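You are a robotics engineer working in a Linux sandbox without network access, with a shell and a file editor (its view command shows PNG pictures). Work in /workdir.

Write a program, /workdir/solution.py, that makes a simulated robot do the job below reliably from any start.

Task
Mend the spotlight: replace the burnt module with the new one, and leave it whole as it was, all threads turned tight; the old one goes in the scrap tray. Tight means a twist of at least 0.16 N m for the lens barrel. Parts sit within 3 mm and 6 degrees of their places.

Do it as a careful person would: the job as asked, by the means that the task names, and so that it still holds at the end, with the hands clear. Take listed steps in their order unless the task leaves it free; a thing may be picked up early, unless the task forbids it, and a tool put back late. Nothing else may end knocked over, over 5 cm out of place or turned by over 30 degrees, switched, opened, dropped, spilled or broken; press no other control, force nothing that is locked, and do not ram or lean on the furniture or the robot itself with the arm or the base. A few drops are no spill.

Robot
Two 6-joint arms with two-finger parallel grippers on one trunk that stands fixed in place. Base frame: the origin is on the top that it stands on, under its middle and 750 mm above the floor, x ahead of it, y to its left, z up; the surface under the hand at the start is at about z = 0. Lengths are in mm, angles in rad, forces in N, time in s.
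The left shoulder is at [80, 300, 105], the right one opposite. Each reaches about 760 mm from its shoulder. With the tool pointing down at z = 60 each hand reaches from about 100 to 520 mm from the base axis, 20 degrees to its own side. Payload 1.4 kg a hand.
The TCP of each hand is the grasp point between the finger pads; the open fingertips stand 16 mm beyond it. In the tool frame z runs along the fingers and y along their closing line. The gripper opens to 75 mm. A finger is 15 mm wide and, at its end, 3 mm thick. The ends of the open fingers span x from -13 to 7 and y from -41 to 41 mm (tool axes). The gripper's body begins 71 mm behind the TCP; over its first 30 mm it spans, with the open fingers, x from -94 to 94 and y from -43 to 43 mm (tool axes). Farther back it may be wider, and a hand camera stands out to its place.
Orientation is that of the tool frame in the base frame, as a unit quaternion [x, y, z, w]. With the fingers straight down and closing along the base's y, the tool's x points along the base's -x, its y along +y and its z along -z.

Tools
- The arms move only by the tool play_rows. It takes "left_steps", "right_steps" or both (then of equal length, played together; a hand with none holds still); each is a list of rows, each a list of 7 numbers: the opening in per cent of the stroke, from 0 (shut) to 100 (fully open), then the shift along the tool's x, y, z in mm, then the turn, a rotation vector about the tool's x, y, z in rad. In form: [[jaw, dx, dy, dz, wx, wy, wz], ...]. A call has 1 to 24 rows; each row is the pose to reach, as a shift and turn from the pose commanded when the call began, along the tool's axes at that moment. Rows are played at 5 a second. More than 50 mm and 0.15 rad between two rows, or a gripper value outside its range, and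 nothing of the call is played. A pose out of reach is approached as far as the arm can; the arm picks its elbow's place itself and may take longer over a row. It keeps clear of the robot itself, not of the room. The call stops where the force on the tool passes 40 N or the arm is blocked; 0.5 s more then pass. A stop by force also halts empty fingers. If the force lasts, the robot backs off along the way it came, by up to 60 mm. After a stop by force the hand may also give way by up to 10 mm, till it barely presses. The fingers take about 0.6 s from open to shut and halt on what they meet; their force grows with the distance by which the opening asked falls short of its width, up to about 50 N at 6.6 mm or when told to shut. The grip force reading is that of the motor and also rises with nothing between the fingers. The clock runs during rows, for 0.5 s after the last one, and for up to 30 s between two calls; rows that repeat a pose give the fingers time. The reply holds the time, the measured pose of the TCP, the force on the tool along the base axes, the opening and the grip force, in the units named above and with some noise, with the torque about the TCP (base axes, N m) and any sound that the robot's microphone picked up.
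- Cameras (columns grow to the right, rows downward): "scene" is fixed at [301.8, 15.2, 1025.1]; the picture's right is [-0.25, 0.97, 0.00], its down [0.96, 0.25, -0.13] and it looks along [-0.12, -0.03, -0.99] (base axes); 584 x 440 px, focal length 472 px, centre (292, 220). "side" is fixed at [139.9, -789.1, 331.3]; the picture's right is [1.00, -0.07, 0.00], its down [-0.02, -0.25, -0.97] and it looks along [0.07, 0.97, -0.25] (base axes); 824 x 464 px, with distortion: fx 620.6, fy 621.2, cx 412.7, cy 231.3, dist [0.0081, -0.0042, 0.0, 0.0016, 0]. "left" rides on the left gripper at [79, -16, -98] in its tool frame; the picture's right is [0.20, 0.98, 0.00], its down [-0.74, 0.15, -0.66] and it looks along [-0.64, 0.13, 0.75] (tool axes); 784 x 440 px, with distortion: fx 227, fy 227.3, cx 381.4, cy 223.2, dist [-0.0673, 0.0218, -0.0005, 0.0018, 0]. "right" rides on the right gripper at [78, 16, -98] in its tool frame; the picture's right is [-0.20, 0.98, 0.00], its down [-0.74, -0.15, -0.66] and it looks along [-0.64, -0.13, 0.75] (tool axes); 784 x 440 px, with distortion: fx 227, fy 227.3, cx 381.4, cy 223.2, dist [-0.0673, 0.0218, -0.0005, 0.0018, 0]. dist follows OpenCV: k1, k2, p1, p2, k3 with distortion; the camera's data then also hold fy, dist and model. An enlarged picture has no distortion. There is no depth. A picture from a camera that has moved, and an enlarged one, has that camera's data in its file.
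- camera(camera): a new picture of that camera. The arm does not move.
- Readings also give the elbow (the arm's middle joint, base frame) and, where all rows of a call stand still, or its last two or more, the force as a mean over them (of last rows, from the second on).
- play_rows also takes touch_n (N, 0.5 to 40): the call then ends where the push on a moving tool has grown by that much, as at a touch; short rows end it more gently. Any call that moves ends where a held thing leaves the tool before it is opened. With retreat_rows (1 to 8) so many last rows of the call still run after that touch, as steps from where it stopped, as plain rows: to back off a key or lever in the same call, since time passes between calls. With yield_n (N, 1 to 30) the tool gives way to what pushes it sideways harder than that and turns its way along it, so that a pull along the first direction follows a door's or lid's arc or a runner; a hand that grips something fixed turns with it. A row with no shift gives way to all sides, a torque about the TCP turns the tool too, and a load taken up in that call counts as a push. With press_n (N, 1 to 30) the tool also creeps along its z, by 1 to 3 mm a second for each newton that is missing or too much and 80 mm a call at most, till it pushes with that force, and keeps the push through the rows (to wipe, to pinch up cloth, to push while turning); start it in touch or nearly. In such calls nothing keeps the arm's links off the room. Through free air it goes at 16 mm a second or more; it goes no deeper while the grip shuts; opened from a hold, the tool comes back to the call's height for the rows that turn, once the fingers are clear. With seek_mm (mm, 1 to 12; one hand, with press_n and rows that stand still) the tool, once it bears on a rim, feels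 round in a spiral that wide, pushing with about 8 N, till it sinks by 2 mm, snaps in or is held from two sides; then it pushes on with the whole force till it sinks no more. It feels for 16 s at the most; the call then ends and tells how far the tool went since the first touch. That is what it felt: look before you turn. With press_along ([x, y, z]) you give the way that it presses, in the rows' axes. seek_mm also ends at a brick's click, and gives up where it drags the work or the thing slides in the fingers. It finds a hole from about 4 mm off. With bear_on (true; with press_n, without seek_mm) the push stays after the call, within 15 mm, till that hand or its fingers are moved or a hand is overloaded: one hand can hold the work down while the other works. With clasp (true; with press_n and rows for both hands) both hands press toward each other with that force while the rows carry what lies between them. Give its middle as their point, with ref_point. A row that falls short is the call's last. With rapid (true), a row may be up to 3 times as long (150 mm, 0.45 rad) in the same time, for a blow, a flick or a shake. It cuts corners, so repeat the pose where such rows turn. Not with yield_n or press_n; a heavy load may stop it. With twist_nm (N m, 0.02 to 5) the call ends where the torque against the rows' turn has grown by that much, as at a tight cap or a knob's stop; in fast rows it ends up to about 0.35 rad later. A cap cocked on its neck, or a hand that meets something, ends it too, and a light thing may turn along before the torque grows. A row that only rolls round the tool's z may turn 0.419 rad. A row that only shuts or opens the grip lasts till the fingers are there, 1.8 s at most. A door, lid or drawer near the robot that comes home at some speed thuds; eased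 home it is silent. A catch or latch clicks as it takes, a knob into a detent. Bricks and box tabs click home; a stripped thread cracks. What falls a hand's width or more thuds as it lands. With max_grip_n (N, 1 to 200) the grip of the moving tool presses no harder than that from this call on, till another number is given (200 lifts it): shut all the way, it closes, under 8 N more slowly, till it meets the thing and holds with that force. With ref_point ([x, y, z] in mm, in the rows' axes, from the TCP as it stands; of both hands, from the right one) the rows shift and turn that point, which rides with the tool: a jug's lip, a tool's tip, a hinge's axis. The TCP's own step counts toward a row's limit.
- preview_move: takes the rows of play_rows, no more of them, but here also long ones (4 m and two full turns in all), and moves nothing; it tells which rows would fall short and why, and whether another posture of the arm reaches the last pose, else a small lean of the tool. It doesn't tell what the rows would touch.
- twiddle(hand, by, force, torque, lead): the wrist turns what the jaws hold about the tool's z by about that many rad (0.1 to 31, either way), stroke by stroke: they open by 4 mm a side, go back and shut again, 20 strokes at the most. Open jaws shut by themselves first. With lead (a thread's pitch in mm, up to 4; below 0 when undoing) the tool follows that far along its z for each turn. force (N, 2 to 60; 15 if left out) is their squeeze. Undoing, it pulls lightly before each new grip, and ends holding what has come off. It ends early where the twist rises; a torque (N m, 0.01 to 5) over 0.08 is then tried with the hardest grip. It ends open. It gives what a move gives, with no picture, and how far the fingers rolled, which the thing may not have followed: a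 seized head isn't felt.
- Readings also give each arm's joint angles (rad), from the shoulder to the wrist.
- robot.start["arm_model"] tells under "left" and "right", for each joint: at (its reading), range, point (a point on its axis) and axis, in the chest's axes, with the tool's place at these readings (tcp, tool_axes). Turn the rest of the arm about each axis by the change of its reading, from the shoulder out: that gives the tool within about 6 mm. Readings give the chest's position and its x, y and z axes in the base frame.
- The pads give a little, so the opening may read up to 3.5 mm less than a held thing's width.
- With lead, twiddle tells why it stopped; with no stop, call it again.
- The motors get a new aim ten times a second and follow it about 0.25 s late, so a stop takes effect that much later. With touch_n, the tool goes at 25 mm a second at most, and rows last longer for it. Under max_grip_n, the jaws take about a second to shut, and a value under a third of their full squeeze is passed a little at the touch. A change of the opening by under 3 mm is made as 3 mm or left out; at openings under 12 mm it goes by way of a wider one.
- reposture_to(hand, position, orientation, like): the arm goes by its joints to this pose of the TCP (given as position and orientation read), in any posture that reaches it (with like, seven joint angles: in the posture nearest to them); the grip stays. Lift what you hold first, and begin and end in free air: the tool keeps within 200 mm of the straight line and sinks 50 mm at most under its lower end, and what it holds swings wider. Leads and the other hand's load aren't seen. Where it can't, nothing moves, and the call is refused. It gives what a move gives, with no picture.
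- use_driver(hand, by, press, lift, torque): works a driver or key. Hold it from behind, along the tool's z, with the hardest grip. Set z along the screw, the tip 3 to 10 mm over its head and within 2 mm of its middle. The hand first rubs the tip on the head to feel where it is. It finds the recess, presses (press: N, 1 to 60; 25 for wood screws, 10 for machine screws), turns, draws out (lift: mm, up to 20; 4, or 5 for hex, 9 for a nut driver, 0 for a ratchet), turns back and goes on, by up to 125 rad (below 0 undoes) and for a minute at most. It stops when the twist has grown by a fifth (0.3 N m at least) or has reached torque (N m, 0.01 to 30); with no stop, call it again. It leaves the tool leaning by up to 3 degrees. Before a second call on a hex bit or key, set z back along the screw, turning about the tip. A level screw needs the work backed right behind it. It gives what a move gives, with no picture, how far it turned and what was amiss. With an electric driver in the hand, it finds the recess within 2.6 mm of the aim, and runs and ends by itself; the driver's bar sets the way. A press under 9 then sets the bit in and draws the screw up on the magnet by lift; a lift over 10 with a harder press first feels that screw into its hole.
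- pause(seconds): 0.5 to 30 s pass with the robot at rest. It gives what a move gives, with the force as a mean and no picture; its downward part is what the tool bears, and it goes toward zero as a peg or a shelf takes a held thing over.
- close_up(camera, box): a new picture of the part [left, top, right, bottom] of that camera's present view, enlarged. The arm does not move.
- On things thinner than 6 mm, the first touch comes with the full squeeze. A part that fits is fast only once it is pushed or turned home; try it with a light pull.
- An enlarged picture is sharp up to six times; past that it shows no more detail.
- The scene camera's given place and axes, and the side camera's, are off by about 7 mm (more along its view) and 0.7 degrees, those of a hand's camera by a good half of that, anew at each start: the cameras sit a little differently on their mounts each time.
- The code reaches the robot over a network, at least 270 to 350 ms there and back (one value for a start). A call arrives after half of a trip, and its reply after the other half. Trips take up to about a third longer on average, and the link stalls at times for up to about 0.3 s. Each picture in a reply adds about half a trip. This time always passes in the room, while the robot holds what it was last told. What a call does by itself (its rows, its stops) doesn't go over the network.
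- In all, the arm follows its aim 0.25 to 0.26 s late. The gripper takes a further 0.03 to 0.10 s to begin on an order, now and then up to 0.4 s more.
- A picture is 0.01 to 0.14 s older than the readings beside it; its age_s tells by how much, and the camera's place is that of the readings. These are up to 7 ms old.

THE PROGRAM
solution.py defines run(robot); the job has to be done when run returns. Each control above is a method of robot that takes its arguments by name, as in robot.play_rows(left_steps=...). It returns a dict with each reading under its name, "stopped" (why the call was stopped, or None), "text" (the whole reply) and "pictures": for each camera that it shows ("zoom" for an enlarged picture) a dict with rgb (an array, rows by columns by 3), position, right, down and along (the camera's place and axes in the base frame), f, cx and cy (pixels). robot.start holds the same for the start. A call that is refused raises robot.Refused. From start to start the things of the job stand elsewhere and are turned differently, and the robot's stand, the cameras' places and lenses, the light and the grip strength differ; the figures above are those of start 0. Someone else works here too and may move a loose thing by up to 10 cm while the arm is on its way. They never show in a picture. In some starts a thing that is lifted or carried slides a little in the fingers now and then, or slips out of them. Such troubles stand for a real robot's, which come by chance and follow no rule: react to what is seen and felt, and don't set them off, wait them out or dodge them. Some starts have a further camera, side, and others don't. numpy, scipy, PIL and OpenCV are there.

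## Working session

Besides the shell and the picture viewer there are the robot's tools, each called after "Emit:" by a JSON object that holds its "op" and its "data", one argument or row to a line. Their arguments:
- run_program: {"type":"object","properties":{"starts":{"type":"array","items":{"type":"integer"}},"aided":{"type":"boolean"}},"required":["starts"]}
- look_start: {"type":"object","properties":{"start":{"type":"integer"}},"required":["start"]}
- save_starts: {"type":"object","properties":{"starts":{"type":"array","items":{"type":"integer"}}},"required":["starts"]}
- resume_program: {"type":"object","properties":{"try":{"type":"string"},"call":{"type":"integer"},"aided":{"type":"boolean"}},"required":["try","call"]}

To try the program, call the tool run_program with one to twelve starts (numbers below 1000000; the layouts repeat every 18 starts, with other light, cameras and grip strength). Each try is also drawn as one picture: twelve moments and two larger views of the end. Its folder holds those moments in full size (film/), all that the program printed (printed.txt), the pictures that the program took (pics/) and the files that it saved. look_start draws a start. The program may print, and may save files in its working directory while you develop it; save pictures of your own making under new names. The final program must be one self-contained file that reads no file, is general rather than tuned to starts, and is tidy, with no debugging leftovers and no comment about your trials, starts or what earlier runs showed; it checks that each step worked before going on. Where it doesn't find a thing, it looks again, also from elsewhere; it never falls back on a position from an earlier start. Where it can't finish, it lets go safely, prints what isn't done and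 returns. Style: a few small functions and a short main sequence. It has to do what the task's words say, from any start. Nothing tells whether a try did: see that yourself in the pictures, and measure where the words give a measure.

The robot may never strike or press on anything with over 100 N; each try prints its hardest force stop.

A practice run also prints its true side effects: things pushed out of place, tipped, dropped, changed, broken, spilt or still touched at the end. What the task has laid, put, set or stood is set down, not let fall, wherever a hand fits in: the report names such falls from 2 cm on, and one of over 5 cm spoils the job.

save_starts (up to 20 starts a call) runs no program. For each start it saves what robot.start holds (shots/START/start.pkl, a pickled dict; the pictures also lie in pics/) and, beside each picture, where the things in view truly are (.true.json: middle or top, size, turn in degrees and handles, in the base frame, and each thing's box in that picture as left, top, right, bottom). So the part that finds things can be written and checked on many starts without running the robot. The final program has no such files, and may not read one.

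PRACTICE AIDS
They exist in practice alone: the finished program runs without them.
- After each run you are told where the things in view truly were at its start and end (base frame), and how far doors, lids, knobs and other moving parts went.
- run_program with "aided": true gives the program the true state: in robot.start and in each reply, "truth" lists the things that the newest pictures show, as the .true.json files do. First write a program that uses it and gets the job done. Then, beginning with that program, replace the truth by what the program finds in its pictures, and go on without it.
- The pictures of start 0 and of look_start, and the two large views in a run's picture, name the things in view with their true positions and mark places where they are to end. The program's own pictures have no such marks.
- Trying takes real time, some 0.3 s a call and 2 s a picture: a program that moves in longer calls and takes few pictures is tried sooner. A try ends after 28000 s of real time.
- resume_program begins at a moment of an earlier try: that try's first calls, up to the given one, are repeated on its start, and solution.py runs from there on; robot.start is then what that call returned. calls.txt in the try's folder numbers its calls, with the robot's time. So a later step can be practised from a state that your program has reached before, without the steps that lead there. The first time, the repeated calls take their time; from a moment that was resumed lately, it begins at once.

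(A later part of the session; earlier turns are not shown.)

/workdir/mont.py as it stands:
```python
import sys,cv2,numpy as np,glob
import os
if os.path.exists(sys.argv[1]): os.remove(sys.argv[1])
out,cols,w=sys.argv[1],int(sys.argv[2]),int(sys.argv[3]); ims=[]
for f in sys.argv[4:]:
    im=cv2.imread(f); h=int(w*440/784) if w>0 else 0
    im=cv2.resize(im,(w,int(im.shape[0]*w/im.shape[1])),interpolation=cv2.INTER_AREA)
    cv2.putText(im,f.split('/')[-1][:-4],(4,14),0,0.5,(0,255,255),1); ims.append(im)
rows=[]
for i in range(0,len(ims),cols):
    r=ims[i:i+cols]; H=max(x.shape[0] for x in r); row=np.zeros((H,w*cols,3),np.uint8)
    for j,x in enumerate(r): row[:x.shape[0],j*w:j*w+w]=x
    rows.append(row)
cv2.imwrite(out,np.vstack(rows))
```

```bash
cd /workdir; sed -n 543,592p runs/061_start75/dev.txt | cut -c1-260; echo ------; sed -n 245,312p runs/061_start71/dev.txt | cut -c1-260; echo; sed -n 995,1020p runs/061_start71/dev.txt | cut -c1-260
```

```text
[103 884s] DROPPED at [ 266.47 -193.43  135.5 ]
[103 884s] TROUBLE DROPPED
[103 887s]    play r 2  p [ 266.4 -193.3  135.3] lag [-1.5 -2.1  0.1] [-0.8  0.   0.2] F [-0.3, 0.6, 0.1] Mz 0.02 open 66.5
[103 892s]    play r 22  p [ 255.9 -465.2  154.8] lag [ 2.3 -2.6  4.2] [ 0.2 -0.1  0.6] F [-0.9, 0.5, -0.9] Mz 0.0 open 66.5
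[103 892s] find body 0.82815117 [ 194. -166.]
[103 892s] find tray 56.0 [194.45 218.02   0.  ]
[103 892s] find lens barrel 1.6910384 [164.  26.   0.] [58.86 62.53 61.33] next 0.718159
[103 892s] find burnt module 1.6341163 [186. 214.   0.] [74.97 54.79 37.59] next 0.2636742
[103 892s] find reflector cup 1.5053463 [ 272. -212.    0.] [49.22 59.89 54.36] next 0.58498704
[103 895s]    play r 2  p [ 264.3 -454.   156.5] lag [ 2.6 -2.7  4.4] [-0.1 -0.3  0.3] F [-0.2, -0.2, -0.6] Mz -0.05 open 62.7
[103 900s]    play r 20  p [ 269.8 -209.7   90.9] lag [-0.3 -2.6 -3.3] [-0.8  0.   0.2] F [1.6, 0.4, 0.0] Mz -0.02 open 62.7
[104 900s] see reflector cup 0.95 [21.4 22.   6.8] [ 0.3 -4.5  4. ]  TRUE [287.0, -200.0] yaw -33.0 tilt 0 z 0.0
[104 906s]    play r 22  p [ 256.2 -463.3  157.1] lag [ 2.7 -4.1  2.9] [ 0.  -0.4  0.6] F [-1.0, 0.8, -0.8] Mz -0.03 open 62.7
[104 906s] find body 0.8212798 [ 196. -166.]
[104 906s] find tray 56.0 [194.41 218.19   0.  ]
[104 906s] find lens barrel 1.68243 [164.  26.   0.] [59.32 63.06 62.12] next 0.7100533
[104 906s] find burnt module 1.6348552 [186. 214.   0.] [75.   54.75 37.28] next 0.2542126
[104 906s] find reflector cup 1.4560702 [ 272. -212.    0.] [48.24 59.24 53.57] next 0.5440362
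[104 909s]    play r 2  p [ 256.4 -463.7  157.2] lag [ 2.5 -3.7  2.8] [ 0.1 -0.2  0.3] F [-0.8, 1.0, 0.1] Mz -0.03 open 58.5
[104 915s]    play r 24  p [ 194.5 -163.8  128. ] lag [-0.7 -3.4 -1.5] [-1.  -0.4  0.3] F [-0.3, 0.9, 0.9] Mz -0.03 open 58.5
[104 916s]    play r 1  p [ 194.5 -163.9  127.9] lag [-0.7 -3.3 -1.4] [-0.9 -0.2  0.3] F [0.7, 0.5, 1.4] Mz 0.03 open 58.5
[105 916s] fix 0.89 [ -9.2 -28.2  -5.4] [-2.2  4.1 -0.6]
[106 916s] fix 0.88 [ 0.1 -0.1 -0.4] [ 0.  -0.1  0.2]
[106 916s] see new module 0.98 [ 0.3  0.6 -0.2] [ 0.3 -0.2  0.1] at [ 0.3  0.6 73.8] [ 0.3 -0.2  0.1] TRUE [207.0, -152.0] yaw 153.0 tilt 0 z 74.0
[106 919s]    play r 2  p [ 184.8 -192.5  122.1] lag [-0.1 -3.  -1.3] [-0.9 -0.4  0.3] F [0.9, -0.3, 0.8] Mz -0.01 open 61.6
[106 922s]    play r 12  p [ 270.1 -209.9   89.2] lag [ 0.3 -3.6 -2.9] [-0.6 -0.  -0.4] F [-0.2, 0.5, -0.4] Mz 0.0 open 61.6
[107 922s] see reflector cup 0.90 [ 4.  -5.3 -1. ] [-0.2 -0.1 -1. ]  TRUE [287.0, -200.0] yaw -33.0 tilt 0 z 0.0
[108 922s] see reflector cup 0.88 [ 0.1  0.  -0. ] [ 0. -0. -0.]  TRUE [287.0, -200.0] yaw -33.0 tilt 0 z 0.0
[108 922s] upturned 0.15408584 1.7141033
[108 922s] TROUBLE no hand can get at the reflector cup
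[108 928s]    play r 2  p [ 270.3 -211.    88. ] lag [ 0.  -2.4 -1.7] [-0.5 -0.  -0.2] F [0.0, 0.5, 0.1] Mz -0.01 open 74.5
[108 933s]    play r 22  p [ 255.7 -463.7  155.8] lag [ 2.6 -4.1  3.5] [0.1 0.  0.6] F [-0.6, 1.3, -1.2] Mz -0.01 open 74.5
[108 933s] find body 0.8271684 [ 196. -166.]
[108 933s] find tray 56.0 [194.5 218.    0. ]
[108 933s] find lens barrel 1.698268 [164.  26.   0.] [59.43 62.95 62.06] next 0.72484934
[108 933s] find burnt module 1.622737 [186. 214.   0.] [74.89 54.87 37.19] next 0.25663775
[108 933s] find reflector cup 1.4349439 [ 272. -212.    0.] [48.63 59.44 53.85] next 0.5836623
[108 937s]    play r 2  p [ 264.2 -449.2  160.3] lag [ 2.2 -4.   3.1] [-0.1 -0.4  0.4] F [-0.5, -0.5, -0.2] Mz 0.01 open 61.6
[108 942s]    play r 24  p [ 195.5 -161.4  128.2] lag [-1.7 -5.8 -1.7] [-1.   0.1  0.3] F [0.4, -0.8, 0.4] Mz 0.01 open 61.6
[109 942s] fix 0.87 [ -8.5 -28.9  -5.6] [-2.2  4.  -0.8]
[110 942s] fix 0.91 [ 0.  -0.1 -0.4] [ 0.  -0.1  0.2]
[110 942s] see new module 0.95 [ 0.3  0.5 -0.1] [ 0.2 -0.2  0.1] at [ 0.3  0.5 73.9] [ 0.2 -0.2  0.1] TRUE [207.0, -152.0] yaw 153.0 tilt 0 z 74.0
[110 946s]    play r 2  p [ 186.9 -190.6  122.1] lag [-1.6 -5.6 -1.5] [-1.   0.1  0.3] F [0.4, 0.2, -0.7] Mz 0.02 open 61.6
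[110 950s]    play r 12  p [ 269.9 -209.5   88.4] lag [ 0.5 -4.  -2.1] [-0.7 -0.1 -0.7] F [-0.3, 0.6, 0.1] Mz 0.05 open 61.6
[111 950s] see reflector cup 0.90 [ 4.7 -6.2 -1. ] [-0.2 -0.2 -1.3]  TRUE [287.0, -200.0] yaw -33.0 tilt 0 z 0.0
[112 950s] see reflector cup 0.86 [0.1 0.  0. ] [-0. -0.  0.]  TRUE [287.0, -200.0] yaw -33.0 tilt 0 z 0.0
[112 950s] upturned 0.12414309 1.6466843
[112 950s] TROUBLE no hand can get at the reflector cup
[112 955s]    play r 2  p [ 269.7 -209.7   87.3] lag [ 0.6 -3.9 -0.9] [-0.7 -0.2 -0.3] F [-0.3, -1.0, 0.4] Mz 0.04 open 74.5
[112 960s]    play r 22  p [ 256.4 -464.3  155. ] lag [ 1.9 -3.6  4.2] [ 0.2 -0.   0.5] F [-0.7, 0.9, -0.6] Mz -0.04 open 74.5
------
[44 445s] DROPPED at [297.49 258.34 121.04]
[44 445s] TROUBLE DROPPED
[44 448s]    play l 2  p [297.7 258.7 120.9] lag [ 1.5 -0.2  0.5] [-0.1 -0.8  0.2] F [0.2, -1.1, 0.3] Mz 0.01 open 65.1
[44 453s]    play l 18  p [259.4 465.8 159.4] lag [-0.4  1.5  0.6] [ 0.2 -0.3  0.4] F [-0.3, -1.4, 0.1] Mz 0.01 open 65.1
[44 453s] find body 0.9087648 [292.  80.]
[44 453s] find tray 58.0 [306.87 282.38   0.  ]
[44 453s] find new module 1.929862 [448. -28.   0.] [194.76 186.12 155.29] next 0.88415265
[44 453s] find lens barrel 1.8743044 [184. -92.   0.] [46.36 49.24 48.21] next 0.66303
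[44 453s] find reflector cup 1.4793842 [428. 166.   0.] [63.79 71.33 67.93] next 0.34367442
[44 453s] find burnt module 0.84049755 [290. 204.   0.] [70.61 52.31 36.57] next -0.009252793
[44 456s]    play l 2  p [254.2 473.9 159.5] lag [0.1 1.1 1.3] [ 0.4 -0.4  0.2] F [-0.1, -0.1, -0.7] Mz 0.01 open 61.2
[44 462s]    play l 24  p [285.5  83.6 127.5] lag [ 4.7 -3.9 -1. ] [ 0.3 -1.2  0.2] F [-0.4, 1.2, -0.3] Mz -0.02 open 61.2
[45 462s] fix 0.93 [ 7.8 -2.1 -1.3] [ 1.5  0.6 -0.5]
[46 462s] fix 0.92 [ 0.1 -0.  -0.1] [ 0. -0. -0.]
[46 462s] see burnt module 0.48 [-8.5  6.8  0.3] [ -0.2   1.  -91.6] at [-8.5  6.8 74.3] [ -0.2   1.  -91.6] TRUE [286.0, 208.0] yaw 2.0 tilt 90 z -7.0
[46 462s] newcomer 8.3938 [274. 192.   0.]
[46 477s]    play l 2  p [294.   80.8 126.6] lag [ 4.1 -3.2 -1.6] [ 0.5 -1.1  0.2] F [-0.9, 0.2, 0.1] Mz 0.01 open 61.2
[46 480s]    play l 12  p [270.  192.5  92.4] lag [ 1.8  0.6 -4.8] [ 0.2 -0.8  0.4] F [0.0, -0.5, 0.0] Mz 0.04 open 61.2
[47 480s] see burnt module 0.69 [-27.9  47.3  26. ] [ -75.3    4.8 -148.2]  TRUE [286.0, 208.0] yaw 2.0 tilt 90 z -7.0
[47 516s]    play l 21  p [260.  464.8 159.9] lag [-1.   2.5  0.1] [ 0.4 -0.1  0.5] F [-0.5, -1.1, -1.2] Mz -0.01 open 61.2
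[47 516s] find body 0.90940416 [292.  80.]
[47 516s] find tray 58.0 [306.87 282.38   0.  ]
[47 516s] find new module 1.9285611 [448. -28.   0.] [194.82 186.29 155.4 ] next 0.8878975
[47 516s] find lens barrel 1.8736688 [184. -92.   0.] [46.37 49.31 48.3 ] next 0.6528799
[47 516s] find reflector cup 1.4890087 [428. 166.   0.] [64.06 71.4  67.96] next 0.35184646
[47 516s] plan burnt module [(-0.02, 'left', 4, 30)]
[47 516s] pull out [(0.88, 'left', -86, 20), (0.88, 'left', -86, 30), (0.88, 'left', -86, 10)] [[ -0.53   0.83   0.19 450.6 ]
 [  0.78   0.56  -0.28 312.07]
 [ -0.34   0.    -0.94  19.  ]
 [  0.     0.     0.     1.  ]]
[47 518s]    play l 2  p [260. 465. 160.] lag [-1.   2.3 -0. ] [ 0.4 -0.2  0.4] F [-1.1, -1.0, -1.0] Mz 0.02 open 61.2
[47 524s]    play l 24  p [288.6 256.2 115.2] lag [-2.8 -2.7 -1.8] [-0.3 -0.4 -0.7] F [-0.6, 0.0, -0.2] Mz 0.01 open 61.2
[47 526s]    play l 5  p [251.9 241.3  88.1] lag [ 0.8  1.  -0.5] [-0.3 -0.9 -0.3] F [0.0, 1.3, -0.2] Mz 0.04 open 61.2
[48 526s] see burnt module 0.27 [11.1 28.6 -4.4] [-32.8  -1.6 -25. ]  TRUE [286.0, 208.0] yaw 2.0 tilt 90 z -7.0
[48 526s] TROUBLE the burnt module is not where it should be
[48 532s]    play l 2  p [251.7 241.   87.9] lag [ 1.   1.3 -0.3] [-0.2 -0.9 -0.2] F [0.6, -0.6, -0.1] Mz 0.02 open 74.9
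[48 537s]    play l 24  p [237.6 446.4 122.1] lag [-1.5  1.6  1.4] [ 0.6 -0.   1. ] F [-1.0, -1.4, -0.5] Mz -0.02 open 74.9
[48 539s]    play l 4  p [260.3 464.7 159.1] lag [-1.3  2.6  0.9] [0.4 0.  0.8] F [0.1, -0.5, -1.0] Mz 0.0 open 74.9
[48 539s] find body 0.90684146 [292.  80.]
[48 539s] find tray 58.0 [306.87 282.38   0.  ]
[48 539s] find new module 1.9301484 [448. -28.   0.] [194.89 186.23 155.37] next 0.8904242
[48 539s] find lens barrel 1.8747871 [184. -92.   0.] [46.22 49.09 48.02] next 0.6698505
[48 539s] find reflector cup 1.4885483 [428. 166.   0.] [63.81 71.34 67.83] next 0.3358178
[48 539s] find burnt module 0.7835316 [290. 204.   0.] [70.67 52.37 36.52] next 0.008106766
[48 542s]    play l 2  p [254.4 470.5 159.8] lag [-1.7  2.9  0.4] [ 0.6 -0.1  0.5] F [-0.1, 0.8, 0.0] Mz -0.06 open 60.1
[48 548s]    play l 24  p [284.9  81.5 127.4] lag [ 5.3 -1.8 -0.9] [ 0.2 -1.1  0.3] F [-0.1, 1.0, -0.3] Mz -0.01 open 60.1
[49 548s] fix 0.93 [ 8.1 -2.1 -1.3] [ 1.6  0.5 -0.5]
[50 548s] fix 0.94 [ 0.  -0.1 -0.1] [ 0.  -0.  -0.1]
[50 548s] see burnt module 0.49 [-8.7  6.7  0.4] [ -0.3   1.2 -90.8] at [-8.7  6.7 74.4] [ -0.3   1.2 -90.8] TRUE [286.0, 208.0] yaw 2.0 tilt 90 z -7.0
[50 548s] newcomer 21.581398 [260. 240.   0.]
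[50 564s]    play l 24  p [260.  465.4 159.7] lag [-1.   1.9  0.3] [-0.  -0.2  0.5] F [-0.4, -1.4, -0.7] Mz 0.0 open 60.1
[50 564s] find body 0.90795916 [292.  80.]
[50 564s] find tray 58.0 [306.87 282.38   0.  ]
[50 564s] find new module 1.930455 [448. -28.   0.] [194.59 186.12 155.22] next 0.9054009
[50 564s] find lens barrel 1.8747382 [184. -92.   0.] [46.37 49.29 48.23] next 0.6633652
[50 564s] find burnt module 0.8306331 [290. 204.   0.] [70.52 52.32 36.37] next 0.4702713
[50 570s]    play r 18  p [ 289.1 -232.7  179.5] lag [0.3 3.5 0.5] [ 0.6 -0.3  0.7] F [-0.2, 0.2, 0.6] Mz 0.02 open 74.9
[51 576s]    play r 21  p [ 260.  -467.5  157.5] lag [-1.  -0.1  2.5] [ 0.1  0.8 -0.6] F [0.0, 0.3, -0.2] Mz 0.01 open 74.9
[51 576s] find burnt module 0.5690697 [306. 286.   0.] [44.58 33.09 19.22] next 0.10258111
[51 580s]    play l 19  p [291.9 231.8 181. ] lag [-2.6 -2.9 -1. ] [-0.1 -1.2 -0.4] F [-0.2, 0.3, 0.4] Mz -0.03 open 60.1
[52 586s]    play l 21  p [258.9 465.  158.4] lag [0.1 2.3 1.6] [ 0.3 -0.4  0.8] F [0.1, -1.7, -0.7] Mz -0.04 open 60.1
[52 586s] find burnt module 0.5084432 [296. 202.   0.] [79.   55.22 39.37] next 0.18438692
[52 586s] find reflector cup 1.4985423 [428. 166.   0.] [63.94 71.32 67.88] next 0.3417738
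[52 586s] STEP put_on new module
[52 586s] find body 0.909299 [292.  80.]
[52 586s] find tray 58.0 [306.87 282.38   0.  ]
[52 586s] find new module 1.9305313 [448. -28.   0.] [194.68 186.14 155.21] next 0.8905352
[52 586s] find lens barrel 1.8752373 [184. -92.   0.] [46.37 49.19 48.22] next 0.6433409

[199 1980s]    play l 2  p [295.6  77.8  91.8] lag [-2.5  0.2 -0.2] [-0.1  0.4 -1.8] F [0.0, 0.1, 0.9] Mz 0.17 open 53.0
[199 1981s]    play l 2  p [295.8  77.8  91.7] lag [-2.6  0.2 -0.2] [-0.   0.3 -2.4] F [-0.1, -1.7, 1.8] Mz 0.29 open 53.0
[199 1982s]    play l 2  p [295.6  77.4  91.8] lag [-2.4  0.6 -0.3] [-0.1  0.3 -3.1] F [0.5, -1.0, 1.6] Mz 0.33 open 53.0
[199 1983s]    play l 2  p [296.   77.4  92. ] lag [-2.8  0.6 -0.5] [ 0.1  0.3 -3.2] F [0.2, -2.2, 1.7] Mz 0.37 open 53.0
[199 1985s]    play l 2  p [295.7  78.6  91.5] lag [-2.5 -0.6  0. ] [-0.5  0.2 -1.5] F [0.7, 0.1, -0.3] Mz 0.01 open 74.9
[199 1985s] STEP scrap burnt module
[199 1990s]    play l 24  p [293.  411.1 151.4] lag [ 3.3 -0.   0.9] [-0.6  0.  -0.4] F [-0.9, -1.4, -0.8] Mz 0.0 open 74.9
[199 1993s]    play l 7  p [253.3 466.3 158.8] lag [5.6 0.8 1. ] [-0.7 -0.1 -0.7] F [-0.3, -0.5, -0.9] Mz 0.01 open 74.9
[199 1993s] find body 0.9073746 [290.  80.]
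[199 1993s] find tray 58.0 [306.87 282.38   0.  ]
[199 1993s] find burnt module 0.80950487 [290. 204.   0.] [69.41 51.37 35.75] next 0.00021488956
[199 1998s]    play r 20  p [ 289.7 -231.1  174.7] lag [-0.2  1.8  4.9] [0.1 0.1 0.8] F [0.5, 0.2, 0.5] Mz 0.01 open 69.8
[200 2004s]    play r 20  p [ 259.6 -462.   150.3] lag [-0.7 -5.4  9.3] [-0.4  0.6 -0.5] F [-1.2, 1.4, -0.7] Mz 0.0 open 69.8
[200 2004s] find burnt module 0.40452304 [262. 194.   0.] [41.29 27.01 21.98] next 0.027000764
[200 2009s]    play l 19  p [288.3 229.5 178.9] lag [ 1.  -0.6  1. ] [-0.5 -0.7 -1.2] F [1.1, -0.2, -0.1] Mz 0.01 open 74.9
[201 2014s]    play l 19  p [255.3 467.9 160.6] lag [ 3.7 -0.8 -0.8] [ 0.1  0.4 -0.2] F [0.4, -0.3, -0.5] Mz -0.01 open 74.9
[201 2014s] find burnt module 0.417908 [296. 200.   0.] [77.78 54.3  39.14] next 0.0904406
[201 2014s] real 3154.8456978797913
```

```bash
cd /workdir; cat src/a_geom.py src/c_arm.py; grep -n "PLATE_TOP\s*=\|PLATE_TOP," src/b_edges.py | head; ls shots | head -30; ls runs/061_start75 | head -8; cat t_lie2.py | head -40
```

```text
"""Mend the spotlight: swap its burnt module for the new one and close it tight again.

The scene camera gives rough places. Exact places come from the hand cameras, by fitting each
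thing's edges to an enlarged picture; the same fits correct the arms' own pose readings.
Lengths are in mm, angles in rad, forces in N. A pose is a 4 x 4 matrix.
"""
from contextlib import suppress
from operator import itemgetter

import cv2
import numpy as np
from numpy.linalg import inv, norm
from scipy.signal import fftconvolve
from scipy.spatial.transform import Rotation

UP = np.array([0.0, 0.0, 1.0])
FLIP = np.diag([-1.0, 1.0, -1.0])    # the tool's axes with the fingers straight down
PLATE_TOP = 26.0                     # of the spotlight's square foot
NECK_TOP, PIN_TOP = 74.0, 81.0       # heights on its body
THREAD_TOP = 68.0                    # where the barrel rests before its thread takes
PIN_OFFSET = 14.5                    # the pins and the modules' holes, from the axis
MODULE_WALL = 11.0                   # the height of a module without its dome
PITCH = 2.0                          # of the barrel's thread
TIGHT = 0.35                         # N m as read: the 0.16 asked for, and ample for joint friction
FINGER_REACH = 17.5                  # how far a leaning fingertip hangs below the TCP


class Trouble(Exception):
    """A step did not work."""


# ---------------------------------------------------------------- poses

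def pose(rotation=np.eye(3), position=(0, 0, 0)):
    return np.vstack([np.c_[rotation, np.asarray(position, float)], [0, 0, 0, 1]])


def rot(vector):
    return Rotation.from_rotvec(vector).as_matrix()


def upright(position, yaw=0.0):
    return pose(rot(yaw * UP), position)


def yaw_of(T):
    return np.arctan2(-T[0, 1], T[1, 1])


def tilt_of(T):
    return np.arccos(np.clip(T[2, 2], -1, 1))


def at_height(T, z):
    return pose(T[:3, :3], [T[0, 3], T[1, 3], z])


def apply(T, points):
    return np.asarray(points, float) @ T[:3, :3].T + T[:3, 3]


def gap(A, B):
    """The shift and the turn, along the base axes, that take pose B to pose A."""
    return np.r_[A[:3, 3] - B[:3, 3], Rotation.from_matrix(A[:3, :3] @ B[:3, :3].T).as_rotvec()]


def nudge(T, change):
    return pose(rot(change[3:]) @ T[:3, :3], T[:3, 3] + change[:3])


def wrap(angle, period=2 * np.pi):
    return (angle + period / 2) % period - period / 2


def hand_pose(point, heading, lean):
    """The tool with a point between its fingertips; they lean toward the heading."""
    facing = rot(heading * UP)
    return pose(facing @ rot([0, -lean, 0]) @ FLIP, point - 2.5 * facing[:, 0])


# ---------------------------------------------------------------- the arms

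class Arm:
    """One arm with its hand camera. Its soft joints make the pose reading inexact, so a Kalman
    filter keeps six joint offsets and a local pose offset, taught by what the camera sees."""

    JOINTS = [0, 1, 3, 4, 5, 6]

    def __init__(self, robot, side):
        self.robot, self.side = robot, side
        model, chest = robot.start["arm_model"][side], robot.start["chest position"]
        self.zero, self.limits, self.axes, points = (
            np.array(model[key])[self.JOINTS] for key in ("at", "range", "axis", "point"))
        self.points = points + chest
        self.tool = pose(Rotation.from_matrix(np.array(model["tool_axes"]).T).as_matrix(),
                         np.add(model["tcp"], chest))
        upper, fore = np.diff(self.points[1:4], axis=0)
        straight = self.zero[2] - np.arccos(upper @ fore / norm(upper) / norm(fore))
        self.limits[2, 0] = straight + 0.35
        self.note(robot.start)
        self.command, self.jaw, self.calibrated = self.reading, 100.0, False
        self.lens = robot.start["pictures"][side]
        self.mount = inv(self.reading) @ Shot(self.lens).pose
        self.forget()

    def note(self, reply):
        get = lambda name: reply[f"{self.side}_{name}"]
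        self.reading = pose(Rotation.from_quat(get("orientation")).as_matrix(), get("position"))
        self.angles = np.array(get("joint angles"))[self.JOINTS]
        self.opening, self.twist = get("opening"), get("moment")[2]
        self.reply, self.force = reply, get("force")  #DEV

    def forward(self, angles):
        """The tool's pose and its Jacobian."""
        T, points, axes = pose(), [], []
        turns = rot(self.axes * (angles - self.zero)[:, None])
        for axis, point, R in zip(self.axes, self.points, turns):
            points.append(apply(T, point))
            axes.append(T[:3, :3] @ axis)
            T = T @ pose(R, point - R @ point)
        T = T @ self.tool
        return T, np.c_[np.cross(axes, T[:3, 3] - points), axes].T

    def solve(self, goal):
        """Joint angles that reach the goal, or None."""
        angles, scale = self.zero.copy(), np.repeat([1 / 300, 1], 3)
        angles[0] = self.bearing(goal)
        for _ in range(16):
            T, J = self.forward(angles)
            miss, J = gap(goal, T) * scale, J * scale[:, None]
            if abs(miss).max() < 1e-3:
                return angles
            change = np.linalg.solve(J.T @ J + 1e-4 * np.eye(6), J.T @ miss)
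            angles += change * min(1, 0.5 / abs(change).max())
        return None

    def margin(self, goal):
        """How far the joints stay from their limits, and the camera from the shoulder."""
        angles = self.solve(goal)
        if angles is None:
            return -1.0
        room = (norm(apply(goal, self.mount[:3, 3]) - self.points[1]) - 85) / 100
        return min(room, *(angles - self.limits[:, 0]), *(self.limits[:, 1] - angles))

    def bearing(self, T):
        return np.arctan2(T[1, 3] - self.points[0, 1], T[0, 3] - self.points[0, 0])

    def polar(self, T):
        """Bearing, radius and height from the arm's foot; heading from the bearing, dip, roll."""
        bearing = self.bearing(T)
        angles = Rotation.from_matrix(rot(-bearing * UP) @ T[:3, :3] @ FLIP).as_euler("ZYX")
        return np.r_[bearing, norm(T[:2, 3] - self.points[0, :2]), T[2, 3], angles]

    def from_polar(self, values):
        bearing, radius, z, *angles = values
        return (upright(self.points[0] * [1, 1, 0], bearing)
                @ pose(Rotation.from_euler("ZYX", angles).as_matrix() @ FLIP, [radius, 0, z]))

    def forget(self):
        self.offsets, self.taught_at = np.zeros(12), self.angles
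        self.doubt = np.diag(np.r_[np.full(6, 0.02), 15, 15, 3, 0.01, 0.01, 0.03] ** 2)

    def effect(self, angles):
        return np.c_[self.forward(angles)[1], np.eye(6)]

    def where(self):
        return nudge(self.reading, self.effect(self.angles) @ self.offsets)

    def aim(self, goal):
        """The reading at which the tool is truly at the goal."""
        angles = self.solve(goal)
        return nudge(goal, -self.effect(self.angles if angles is None else angles) @ self.offsets)

    def learn(self, true_pose):
        moved = min(1, 2 * norm(self.angles - self.taught_at)) + 0.05
        self.doubt[6:, 6:] += np.diag(np.repeat([2, 0.006], 3) ** 2) * moved
        H, noise = self.effect(self.angles), np.diag(np.repeat([0.1, 0.003], 3) ** 2)
        gain = self.doubt @ H.T @ inv(H @ self.doubt @ H.T + noise)
        self.offsets = self.offsets + gain @ gap(true_pose, self.where())
        self.doubt, self.taught_at = self.doubt - gain @ H @ self.doubt, self.angles

    def play(self, commands, **options):
        """Run through commanded poses; with options for it, tell whether the move ended early."""
        for k in range(0, len(commands), 24):
            batch = commands[k:k + 24]
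            rows = [[self.jaw, *gap(inv(self.command) @ T, pose()).tolist()] for T in batch]
            reply = self.robot.play_rows(**{f"{self.side}_steps": rows}, **options)
            self.note(reply)
            dev_play(self, batch, options)  #DEV
            self.command = self.reading
            if "left the tool" in reply["text"]:
                raise Trouble(f"the part slipped from the {self.side} hand")
            if reply["stopped"] or "out of reach" in reply["text"]:
                if options:
                    return True
                raise Trouble(f"the {self.side} arm did not get where it was sent")
            self.command = batch[-1]
        return False

    def line(self, start, end, step=35):
        a, b = self.polar(start), self.polar(end)
        way, spin = norm((b - a)[:3] * [max(a[1], b[1]), 1, 1]), abs(b - a)[[0, 3, 4, 5]].sum()
        count = int(max(way / step, spin / 0.12)) + 1
        return [self.from_polar(values) for values in np.linspace(a, b, count + 1)[1:]]

    def shift(self, change, step=15, **options):
        """Move the command by a change, so that the joints keep the lag that they have."""
        end = nudge(self.command, np.pad(change, (0, 6 - len(change))))
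        stopped = self.play(self.line(self.command, end, step) + [end], **options)
        if self.command[2, 3] < self.reading[2, 3] - 14:
            raise Trouble(f"something is in the way of the {self.side} hand")
        return stopped

    def creep(self, goal, across, up):
        """Close in on a pose by slow steps: the joints stick, and then slip by a few mm."""
        for gain in [1] + [0.7] * 11:
            miss = gap(goal, self.where())
            if norm(miss[:2]) < across and abs(miss[2]) < up and norm(miss[3:]) < 0.02:
                return
            self.shift(gain * miss, 1.5)

    def eased(self, stop):
        """The command for a stop on the way. Where the joints need it, the fingers lean out farther
        and, failing that, turn toward the arm's bearing."""
        ways = []
        for lean, turn in ((0, 1), (0.12, 1), (0.25, 1), (0.25, 0.6), (0.25, 0.2)):
            command = self.aim(self.from_polar(stop * [1, 1, 1, turn, 1, 1] - [0, 0, 0, 0, lean, 0]))
            ways.append((min(self.margin(command), 0.05) - 0.05 * (turn < 1), command))
        return max(ways, key=itemgetter(0))[1]

    def travel(self, goal, height):
        """Rise, swing round at the nearer radius, clear of what stands farther out, and sink."""
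        a, b = self.polar(self.where()), self.polar(goal)
        stops = np.array([a, a, a, b, b])
        stops[:, 2] = np.maximum([min(height, 100)] + [height] * 4, stops[:, 2] * [1, 1, 0, 0, 1])
        stops[:, 4] = np.minimum(stops[:, 4], -0.05)
        stops[2:4, 1] = np.clip(stops[2:4, 1], 230, max(230, min(a[1], b[1])))
        if norm(goal[:2, 3] - self.where()[:2, 3]) < 60:
            stops = stops[[0, 1, 4]]
        commands = [self.command]
        for stop in stops:
            commands += self.line(commands[-1], self.eased(stop))
        commands += self.line(commands[-1], self.aim(goal))
        self.play(commands[1:] + commands[-1:])

    def open(self, width=75):
        self.jaw = min(100.0, width / 0.75)
        self.play([self.command] * 2)

    def shut(self, force):
        self.jaw = 0.0
        self.play([self.command] * 2, max_grip_n=force)

    def holds(self, part):
        return abs(self.opening + 1 - 2 * part.radius) < 3.5

    def picture(self, points, border=10):
        """An enlarged picture of the given points."""
        camera = self.where() @ self.mount
        seen = apply(inv(camera), points)
        pixels = seen[:, :2] / np.maximum(seen[:, 2:], 20) * self.lens["f"]
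        pixels += [self.lens["cx"], self.lens["cy"]]
        size = np.array(self.lens["rgb"].shape[1::-1])
        low = np.clip(pixels.min(0) - border, 0, size - 40)
        box = np.r_[low, np.clip(pixels.max(0) + border, low + 40, size)].astype(int).tolist()
        reply = self.robot.close_up(camera=self.side, box=box)
        shot = Shot(reply["pictures"]["zoom"])
        shot.pose = camera
        dev_shot(self, shot, reply)  #DEV
        return shot

    def finger_screens(self):
        """Cylinders round the fingers, in the camera's frame."""
        return [(inv(self.mount) @ upright([x, side * (self.opening / 2 + y), 0]), radius, -70, top)
                for side in (-1, 1) for x, y, radius, top in ((2, 3, 7, 17), (-4, 10, 15, 0))]

    def calibrate(self):
        """Find where the camera really sits, from the open fingers in its picture."""
        edges = fingers_shape(self.opening)
        shot, fits = self.picture(apply(self.where(), edges[:, :3]), 22), []
        for depth in range(-15, 16, 5):
            T = upright(depth * UP) @ inv(self.mount)
            T = pose(T[:3, :3], next(shot.guesses(T, lambda eye: edges, 0.1), T)[:3, 3])
            fits.append(shot.fit(T, lambda eye: edges, sway=0.007))
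        T, share = max(fits, key=itemgetter(1))
        dev_draw(T)  #DEV
        dev('mount', self.side, inv(T)[:3, 3], [round(f[1], 2) for f in fits])  #DEV
        self.calibrated = share > 0.7
        if self.calibrated:
            self.mount = inv(T)


0
1
10
11
12
13
14
15
16
17
18
19
2
20
21
22
23
24
25
26
27
28
29
3
30
31
32
33
34
35
calls.txt
dev.txt
film
film.png
log.pkl
p001.jpg
p002.jpg
p003.jpg
import pickle, sys, time
exec(open('solution.py').read().split('_run = run')[0])
S=pickle.load(open('lying.pkl','rb'))
hard={('048_start109',119),('048_start109',128),('048_start106',39),('048_start101',62),('044_start180',85),('044_start180',95),('044_start176',34),('045_start177',32),('045_start180',76),('044_start183',47),('044_start177',83),('045_start181',31)}
barrel=Thing("lens barrel", barrel_shape, 27, 58.1, 62, 38, 25, (61, 64, 63))
class A: pass
ims=[]
for o in S:
    if (o['run'],o['e']['n']) not in hard: continue
    e=o['e']; shot=Shot(e['pic']); cam=e['where']@e['mount']; a=A(); a.mount=e['mount']; a.opening=e['opening']; sc=Arm.finger_screens(a)
    p=np.r_[e['where'][:2,3],0]; res=[]
    for h in np.arange(-5.5,6)*np.pi/12:
        T,s=shot.find(inv(cam)@barrel.leaning(p,np.pi/2,h),barrel.plain_shape,0.2,sc)
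        res.append((s,T,FITS[T.tobytes()])); 
    s,T,F=max(res,key=itemgetter(0)); P=cam@T; FITS[T.tobytes()]=F
    print(o['run'],e['n'],o['share'],' '.join('%.2f'%r[0] for r in res),(apply(P,29*UP)-o['c']).round(),round(np.degrees(tilt_of(P))))
    im=shot.rgb[:,:,::-1].copy(); dev_draw(T,im); cv2.imwrite('v/l%02d.jpg'%len(ims),im); ims.append('v/l%02d.jpg'%len(ims))
```

```bash
cd /workdir; grep -n -E "STEP|TROUBLE|DROPPED|pull out" runs/061_start80/dev.txt | cut -c1-200 | head -40; ls runs/061_start80 | grep -v "^p[0-9]" | head -50
```

```text
1:[0 0s] STEP take_off lens barrel
99:[20 176s] DROPPED at [177.72  68.43 117.91]
100:[20 176s] TROUBLE DROPPED
118:[21 204s] STEP take_off reflector cup
143:[26 235s] TROUBLE the part slipped from the right hand
169:[30 304s] pull out [] [[  -0.4     0.9     0.15  306.93]
200:[37 350s] TROUBLE no hand can get at the reflector cup
223:[40 396s] TROUBLE the part slipped from the right hand
243:[41 426s] STEP scrap burnt module
280:[51 469s] STEP put_on new module
313:[58 525s] DROPPED at [ 253.9 -109.   115.3]
314:[58 525s] TROUBLE DROPPED
380:[74 812s] TROUBLE the new module is not to be found
445:[90 1127s] TROUBLE the new module is not to be found
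471:[94 1227s] TROUBLE the new module is not where it should be
545:[113 1549s] TROUBLE the new module is not where it should be
606:[129 1818s] TROUBLE the new module is not to be found
640:[136 1967s] TROUBLE the new module is not where it should be
707:[153 2229s] TROUBLE the new module is not where it should be
calls.txt
dev.txt
film
film.png
log.pkl
pics
printed.txt
solution.py
survey000.jpg
survey020.jpg
survey021.jpg
survey026.jpg
survey030.jpg
survey037.jpg
survey040.jpg
survey041.jpg
survey051.jpg
survey058.jpg
survey074.jpg
survey090.jpg
survey091.jpg
survey094.jpg
survey110.jpg
survey113.jpg
survey129.jpg
survey133.jpg
survey136.jpg
survey150.jpg
```

```bash
cd /workdir; sed -n 313,380p runs/061_start80/dev.txt | grep -v "play " | cut -c1-200; python3 mont.py v/a.png 3 520 runs/061_start80/survey058.jpg runs/061_start80/p059.jpg runs/061_start80/p060.jpg runs/061_start80/p061.jpg runs/061_start80/p062.jpg runs/061_start80/p063.jpg
```

```text
[58 525s] DROPPED at [ 253.9 -109.   115.3]
[58 525s] TROUBLE DROPPED
[58 536s] find body 0.8508772 [296. -60.]
[58 536s] find tray 56.0 [305.03 182.55   0.  ]
[58 536s] find lens barrel 1.7541026 [176.  60.   0.] [85.49 90.84 90.72] next 0.8175455
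[58 536s] find burnt module 1.7476239 [308. 184.   0.] [71.73 53.02 36.88] next 0.69638884
[58 536s] find reflector cup 1.6847111 [ 146. -130.    0.] [103.92 107.92 108.18] next 1.4759909
[58 536s] find new module 1.6061867 [ 242. -178.    0.] [208.53 210.45 202.41] next 0.43913537
[59 545s] see new module 0.62 [-0.4 -0.4  4.8] [ -1.8  -0.  -63.4]  TRUE [241.0, -174.0] yaw 110.0 tilt 180 z 0.0
[60 579s] fix 0.86 [-2.7 -2.8  1.1] [ 1.2 -0.5 -2.3]
[61 579s] fix 0.92 [ 0.1  0.1 -0.1] [ 0.  -0.1 -0.1]
[61 579s] see new module 0.44 [-11.2  -4.6  -0.3] [-0.4  0.4 -5.3] at [-11.2  -4.6  73.7] [-0.4  0.4 -5.3] TRUE [241.0, -174.0] yaw 110.0 tilt 180 z 0.0
[61 579s] newcomer 19.987598 [ 242. -178.    0.]
[62 594s] see new module 0.63 [-2.6 -1.3  5.4] [ -0.3   0.  -73. ]  TRUE [241.0, -174.0] yaw 110.0 tilt 180 z 0.0
[63 631s] see new module 0.10 [-25.5   8.4  44.5] [ 36.    6.  129.7]  TRUE [241.0, -174.0] yaw 110.0 tilt 180 z 0.0
[64 642s] see new module 0.11 [-5.1 14.7  7. ] [ 13.5  20.8 -32.8]  TRUE [241.0, -174.0] yaw 110.0 tilt 180 z 0.0
[65 653s] see new module 0.36 [-5.7  0.1 49.3] [ 12.7  15.7 149.2]  TRUE [241.0, -174.0] yaw 110.0 tilt 180 z 0.0
[66 682s] see new module 0.33 [-15.4 -49.3   0.1] [ 3.3  1.  -2.9]  TRUE [241.0, -174.0] yaw 110.0 tilt 180 z 0.0
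[67 692s] see new module 0.12 [  1.8  -2.9 -16.4] [  25.4    9.8 -117.8]  TRUE [241.0, -174.0] yaw 110.0 tilt 180 z 0.0
[68 701s] see new module 0.21 [36.1 11.  32.5] [ 10.8 -20.3  71.1]  TRUE [241.0, -174.0] yaw 110.0 tilt 180 z 0.0
[69 709s] see new module 0.19 [-11.5 -22.   24.5] [ -6.4  37.1 162.4]  TRUE [241.0, -174.0] yaw 110.0 tilt 180 z 0.0
[70 722s] see new module 0.42 [-17.7  -9.8  48.1] [  7.6   2.9 -34.3]  TRUE [241.0, -174.0] yaw 110.0 tilt 180 z 0.0
[71 751s] find new module 1.5083003 [ 238. -180.    0.] [202.99 206.22 198.04] next 0.35904136
[72 758s] see new module 0.62 [0.8 1.4 5.4] [ -0.4  -0.  -72.8]  TRUE [241.0, -174.0] yaw 110.0 tilt 180 z 0.0
[73 805s] find new module 1.3934385 [ 238. -178.    0.] [217.89 218.14 209.49] next 0.35519
[74 812s] see new module 0.62 [ 1.1 -0.4  5.6] [ -0.1   0.4 107.1]  TRUE [241.0, -174.0] yaw 110.0 tilt 180 z 0.0
[74 812s] TROUBLE the new module is not to be found
```

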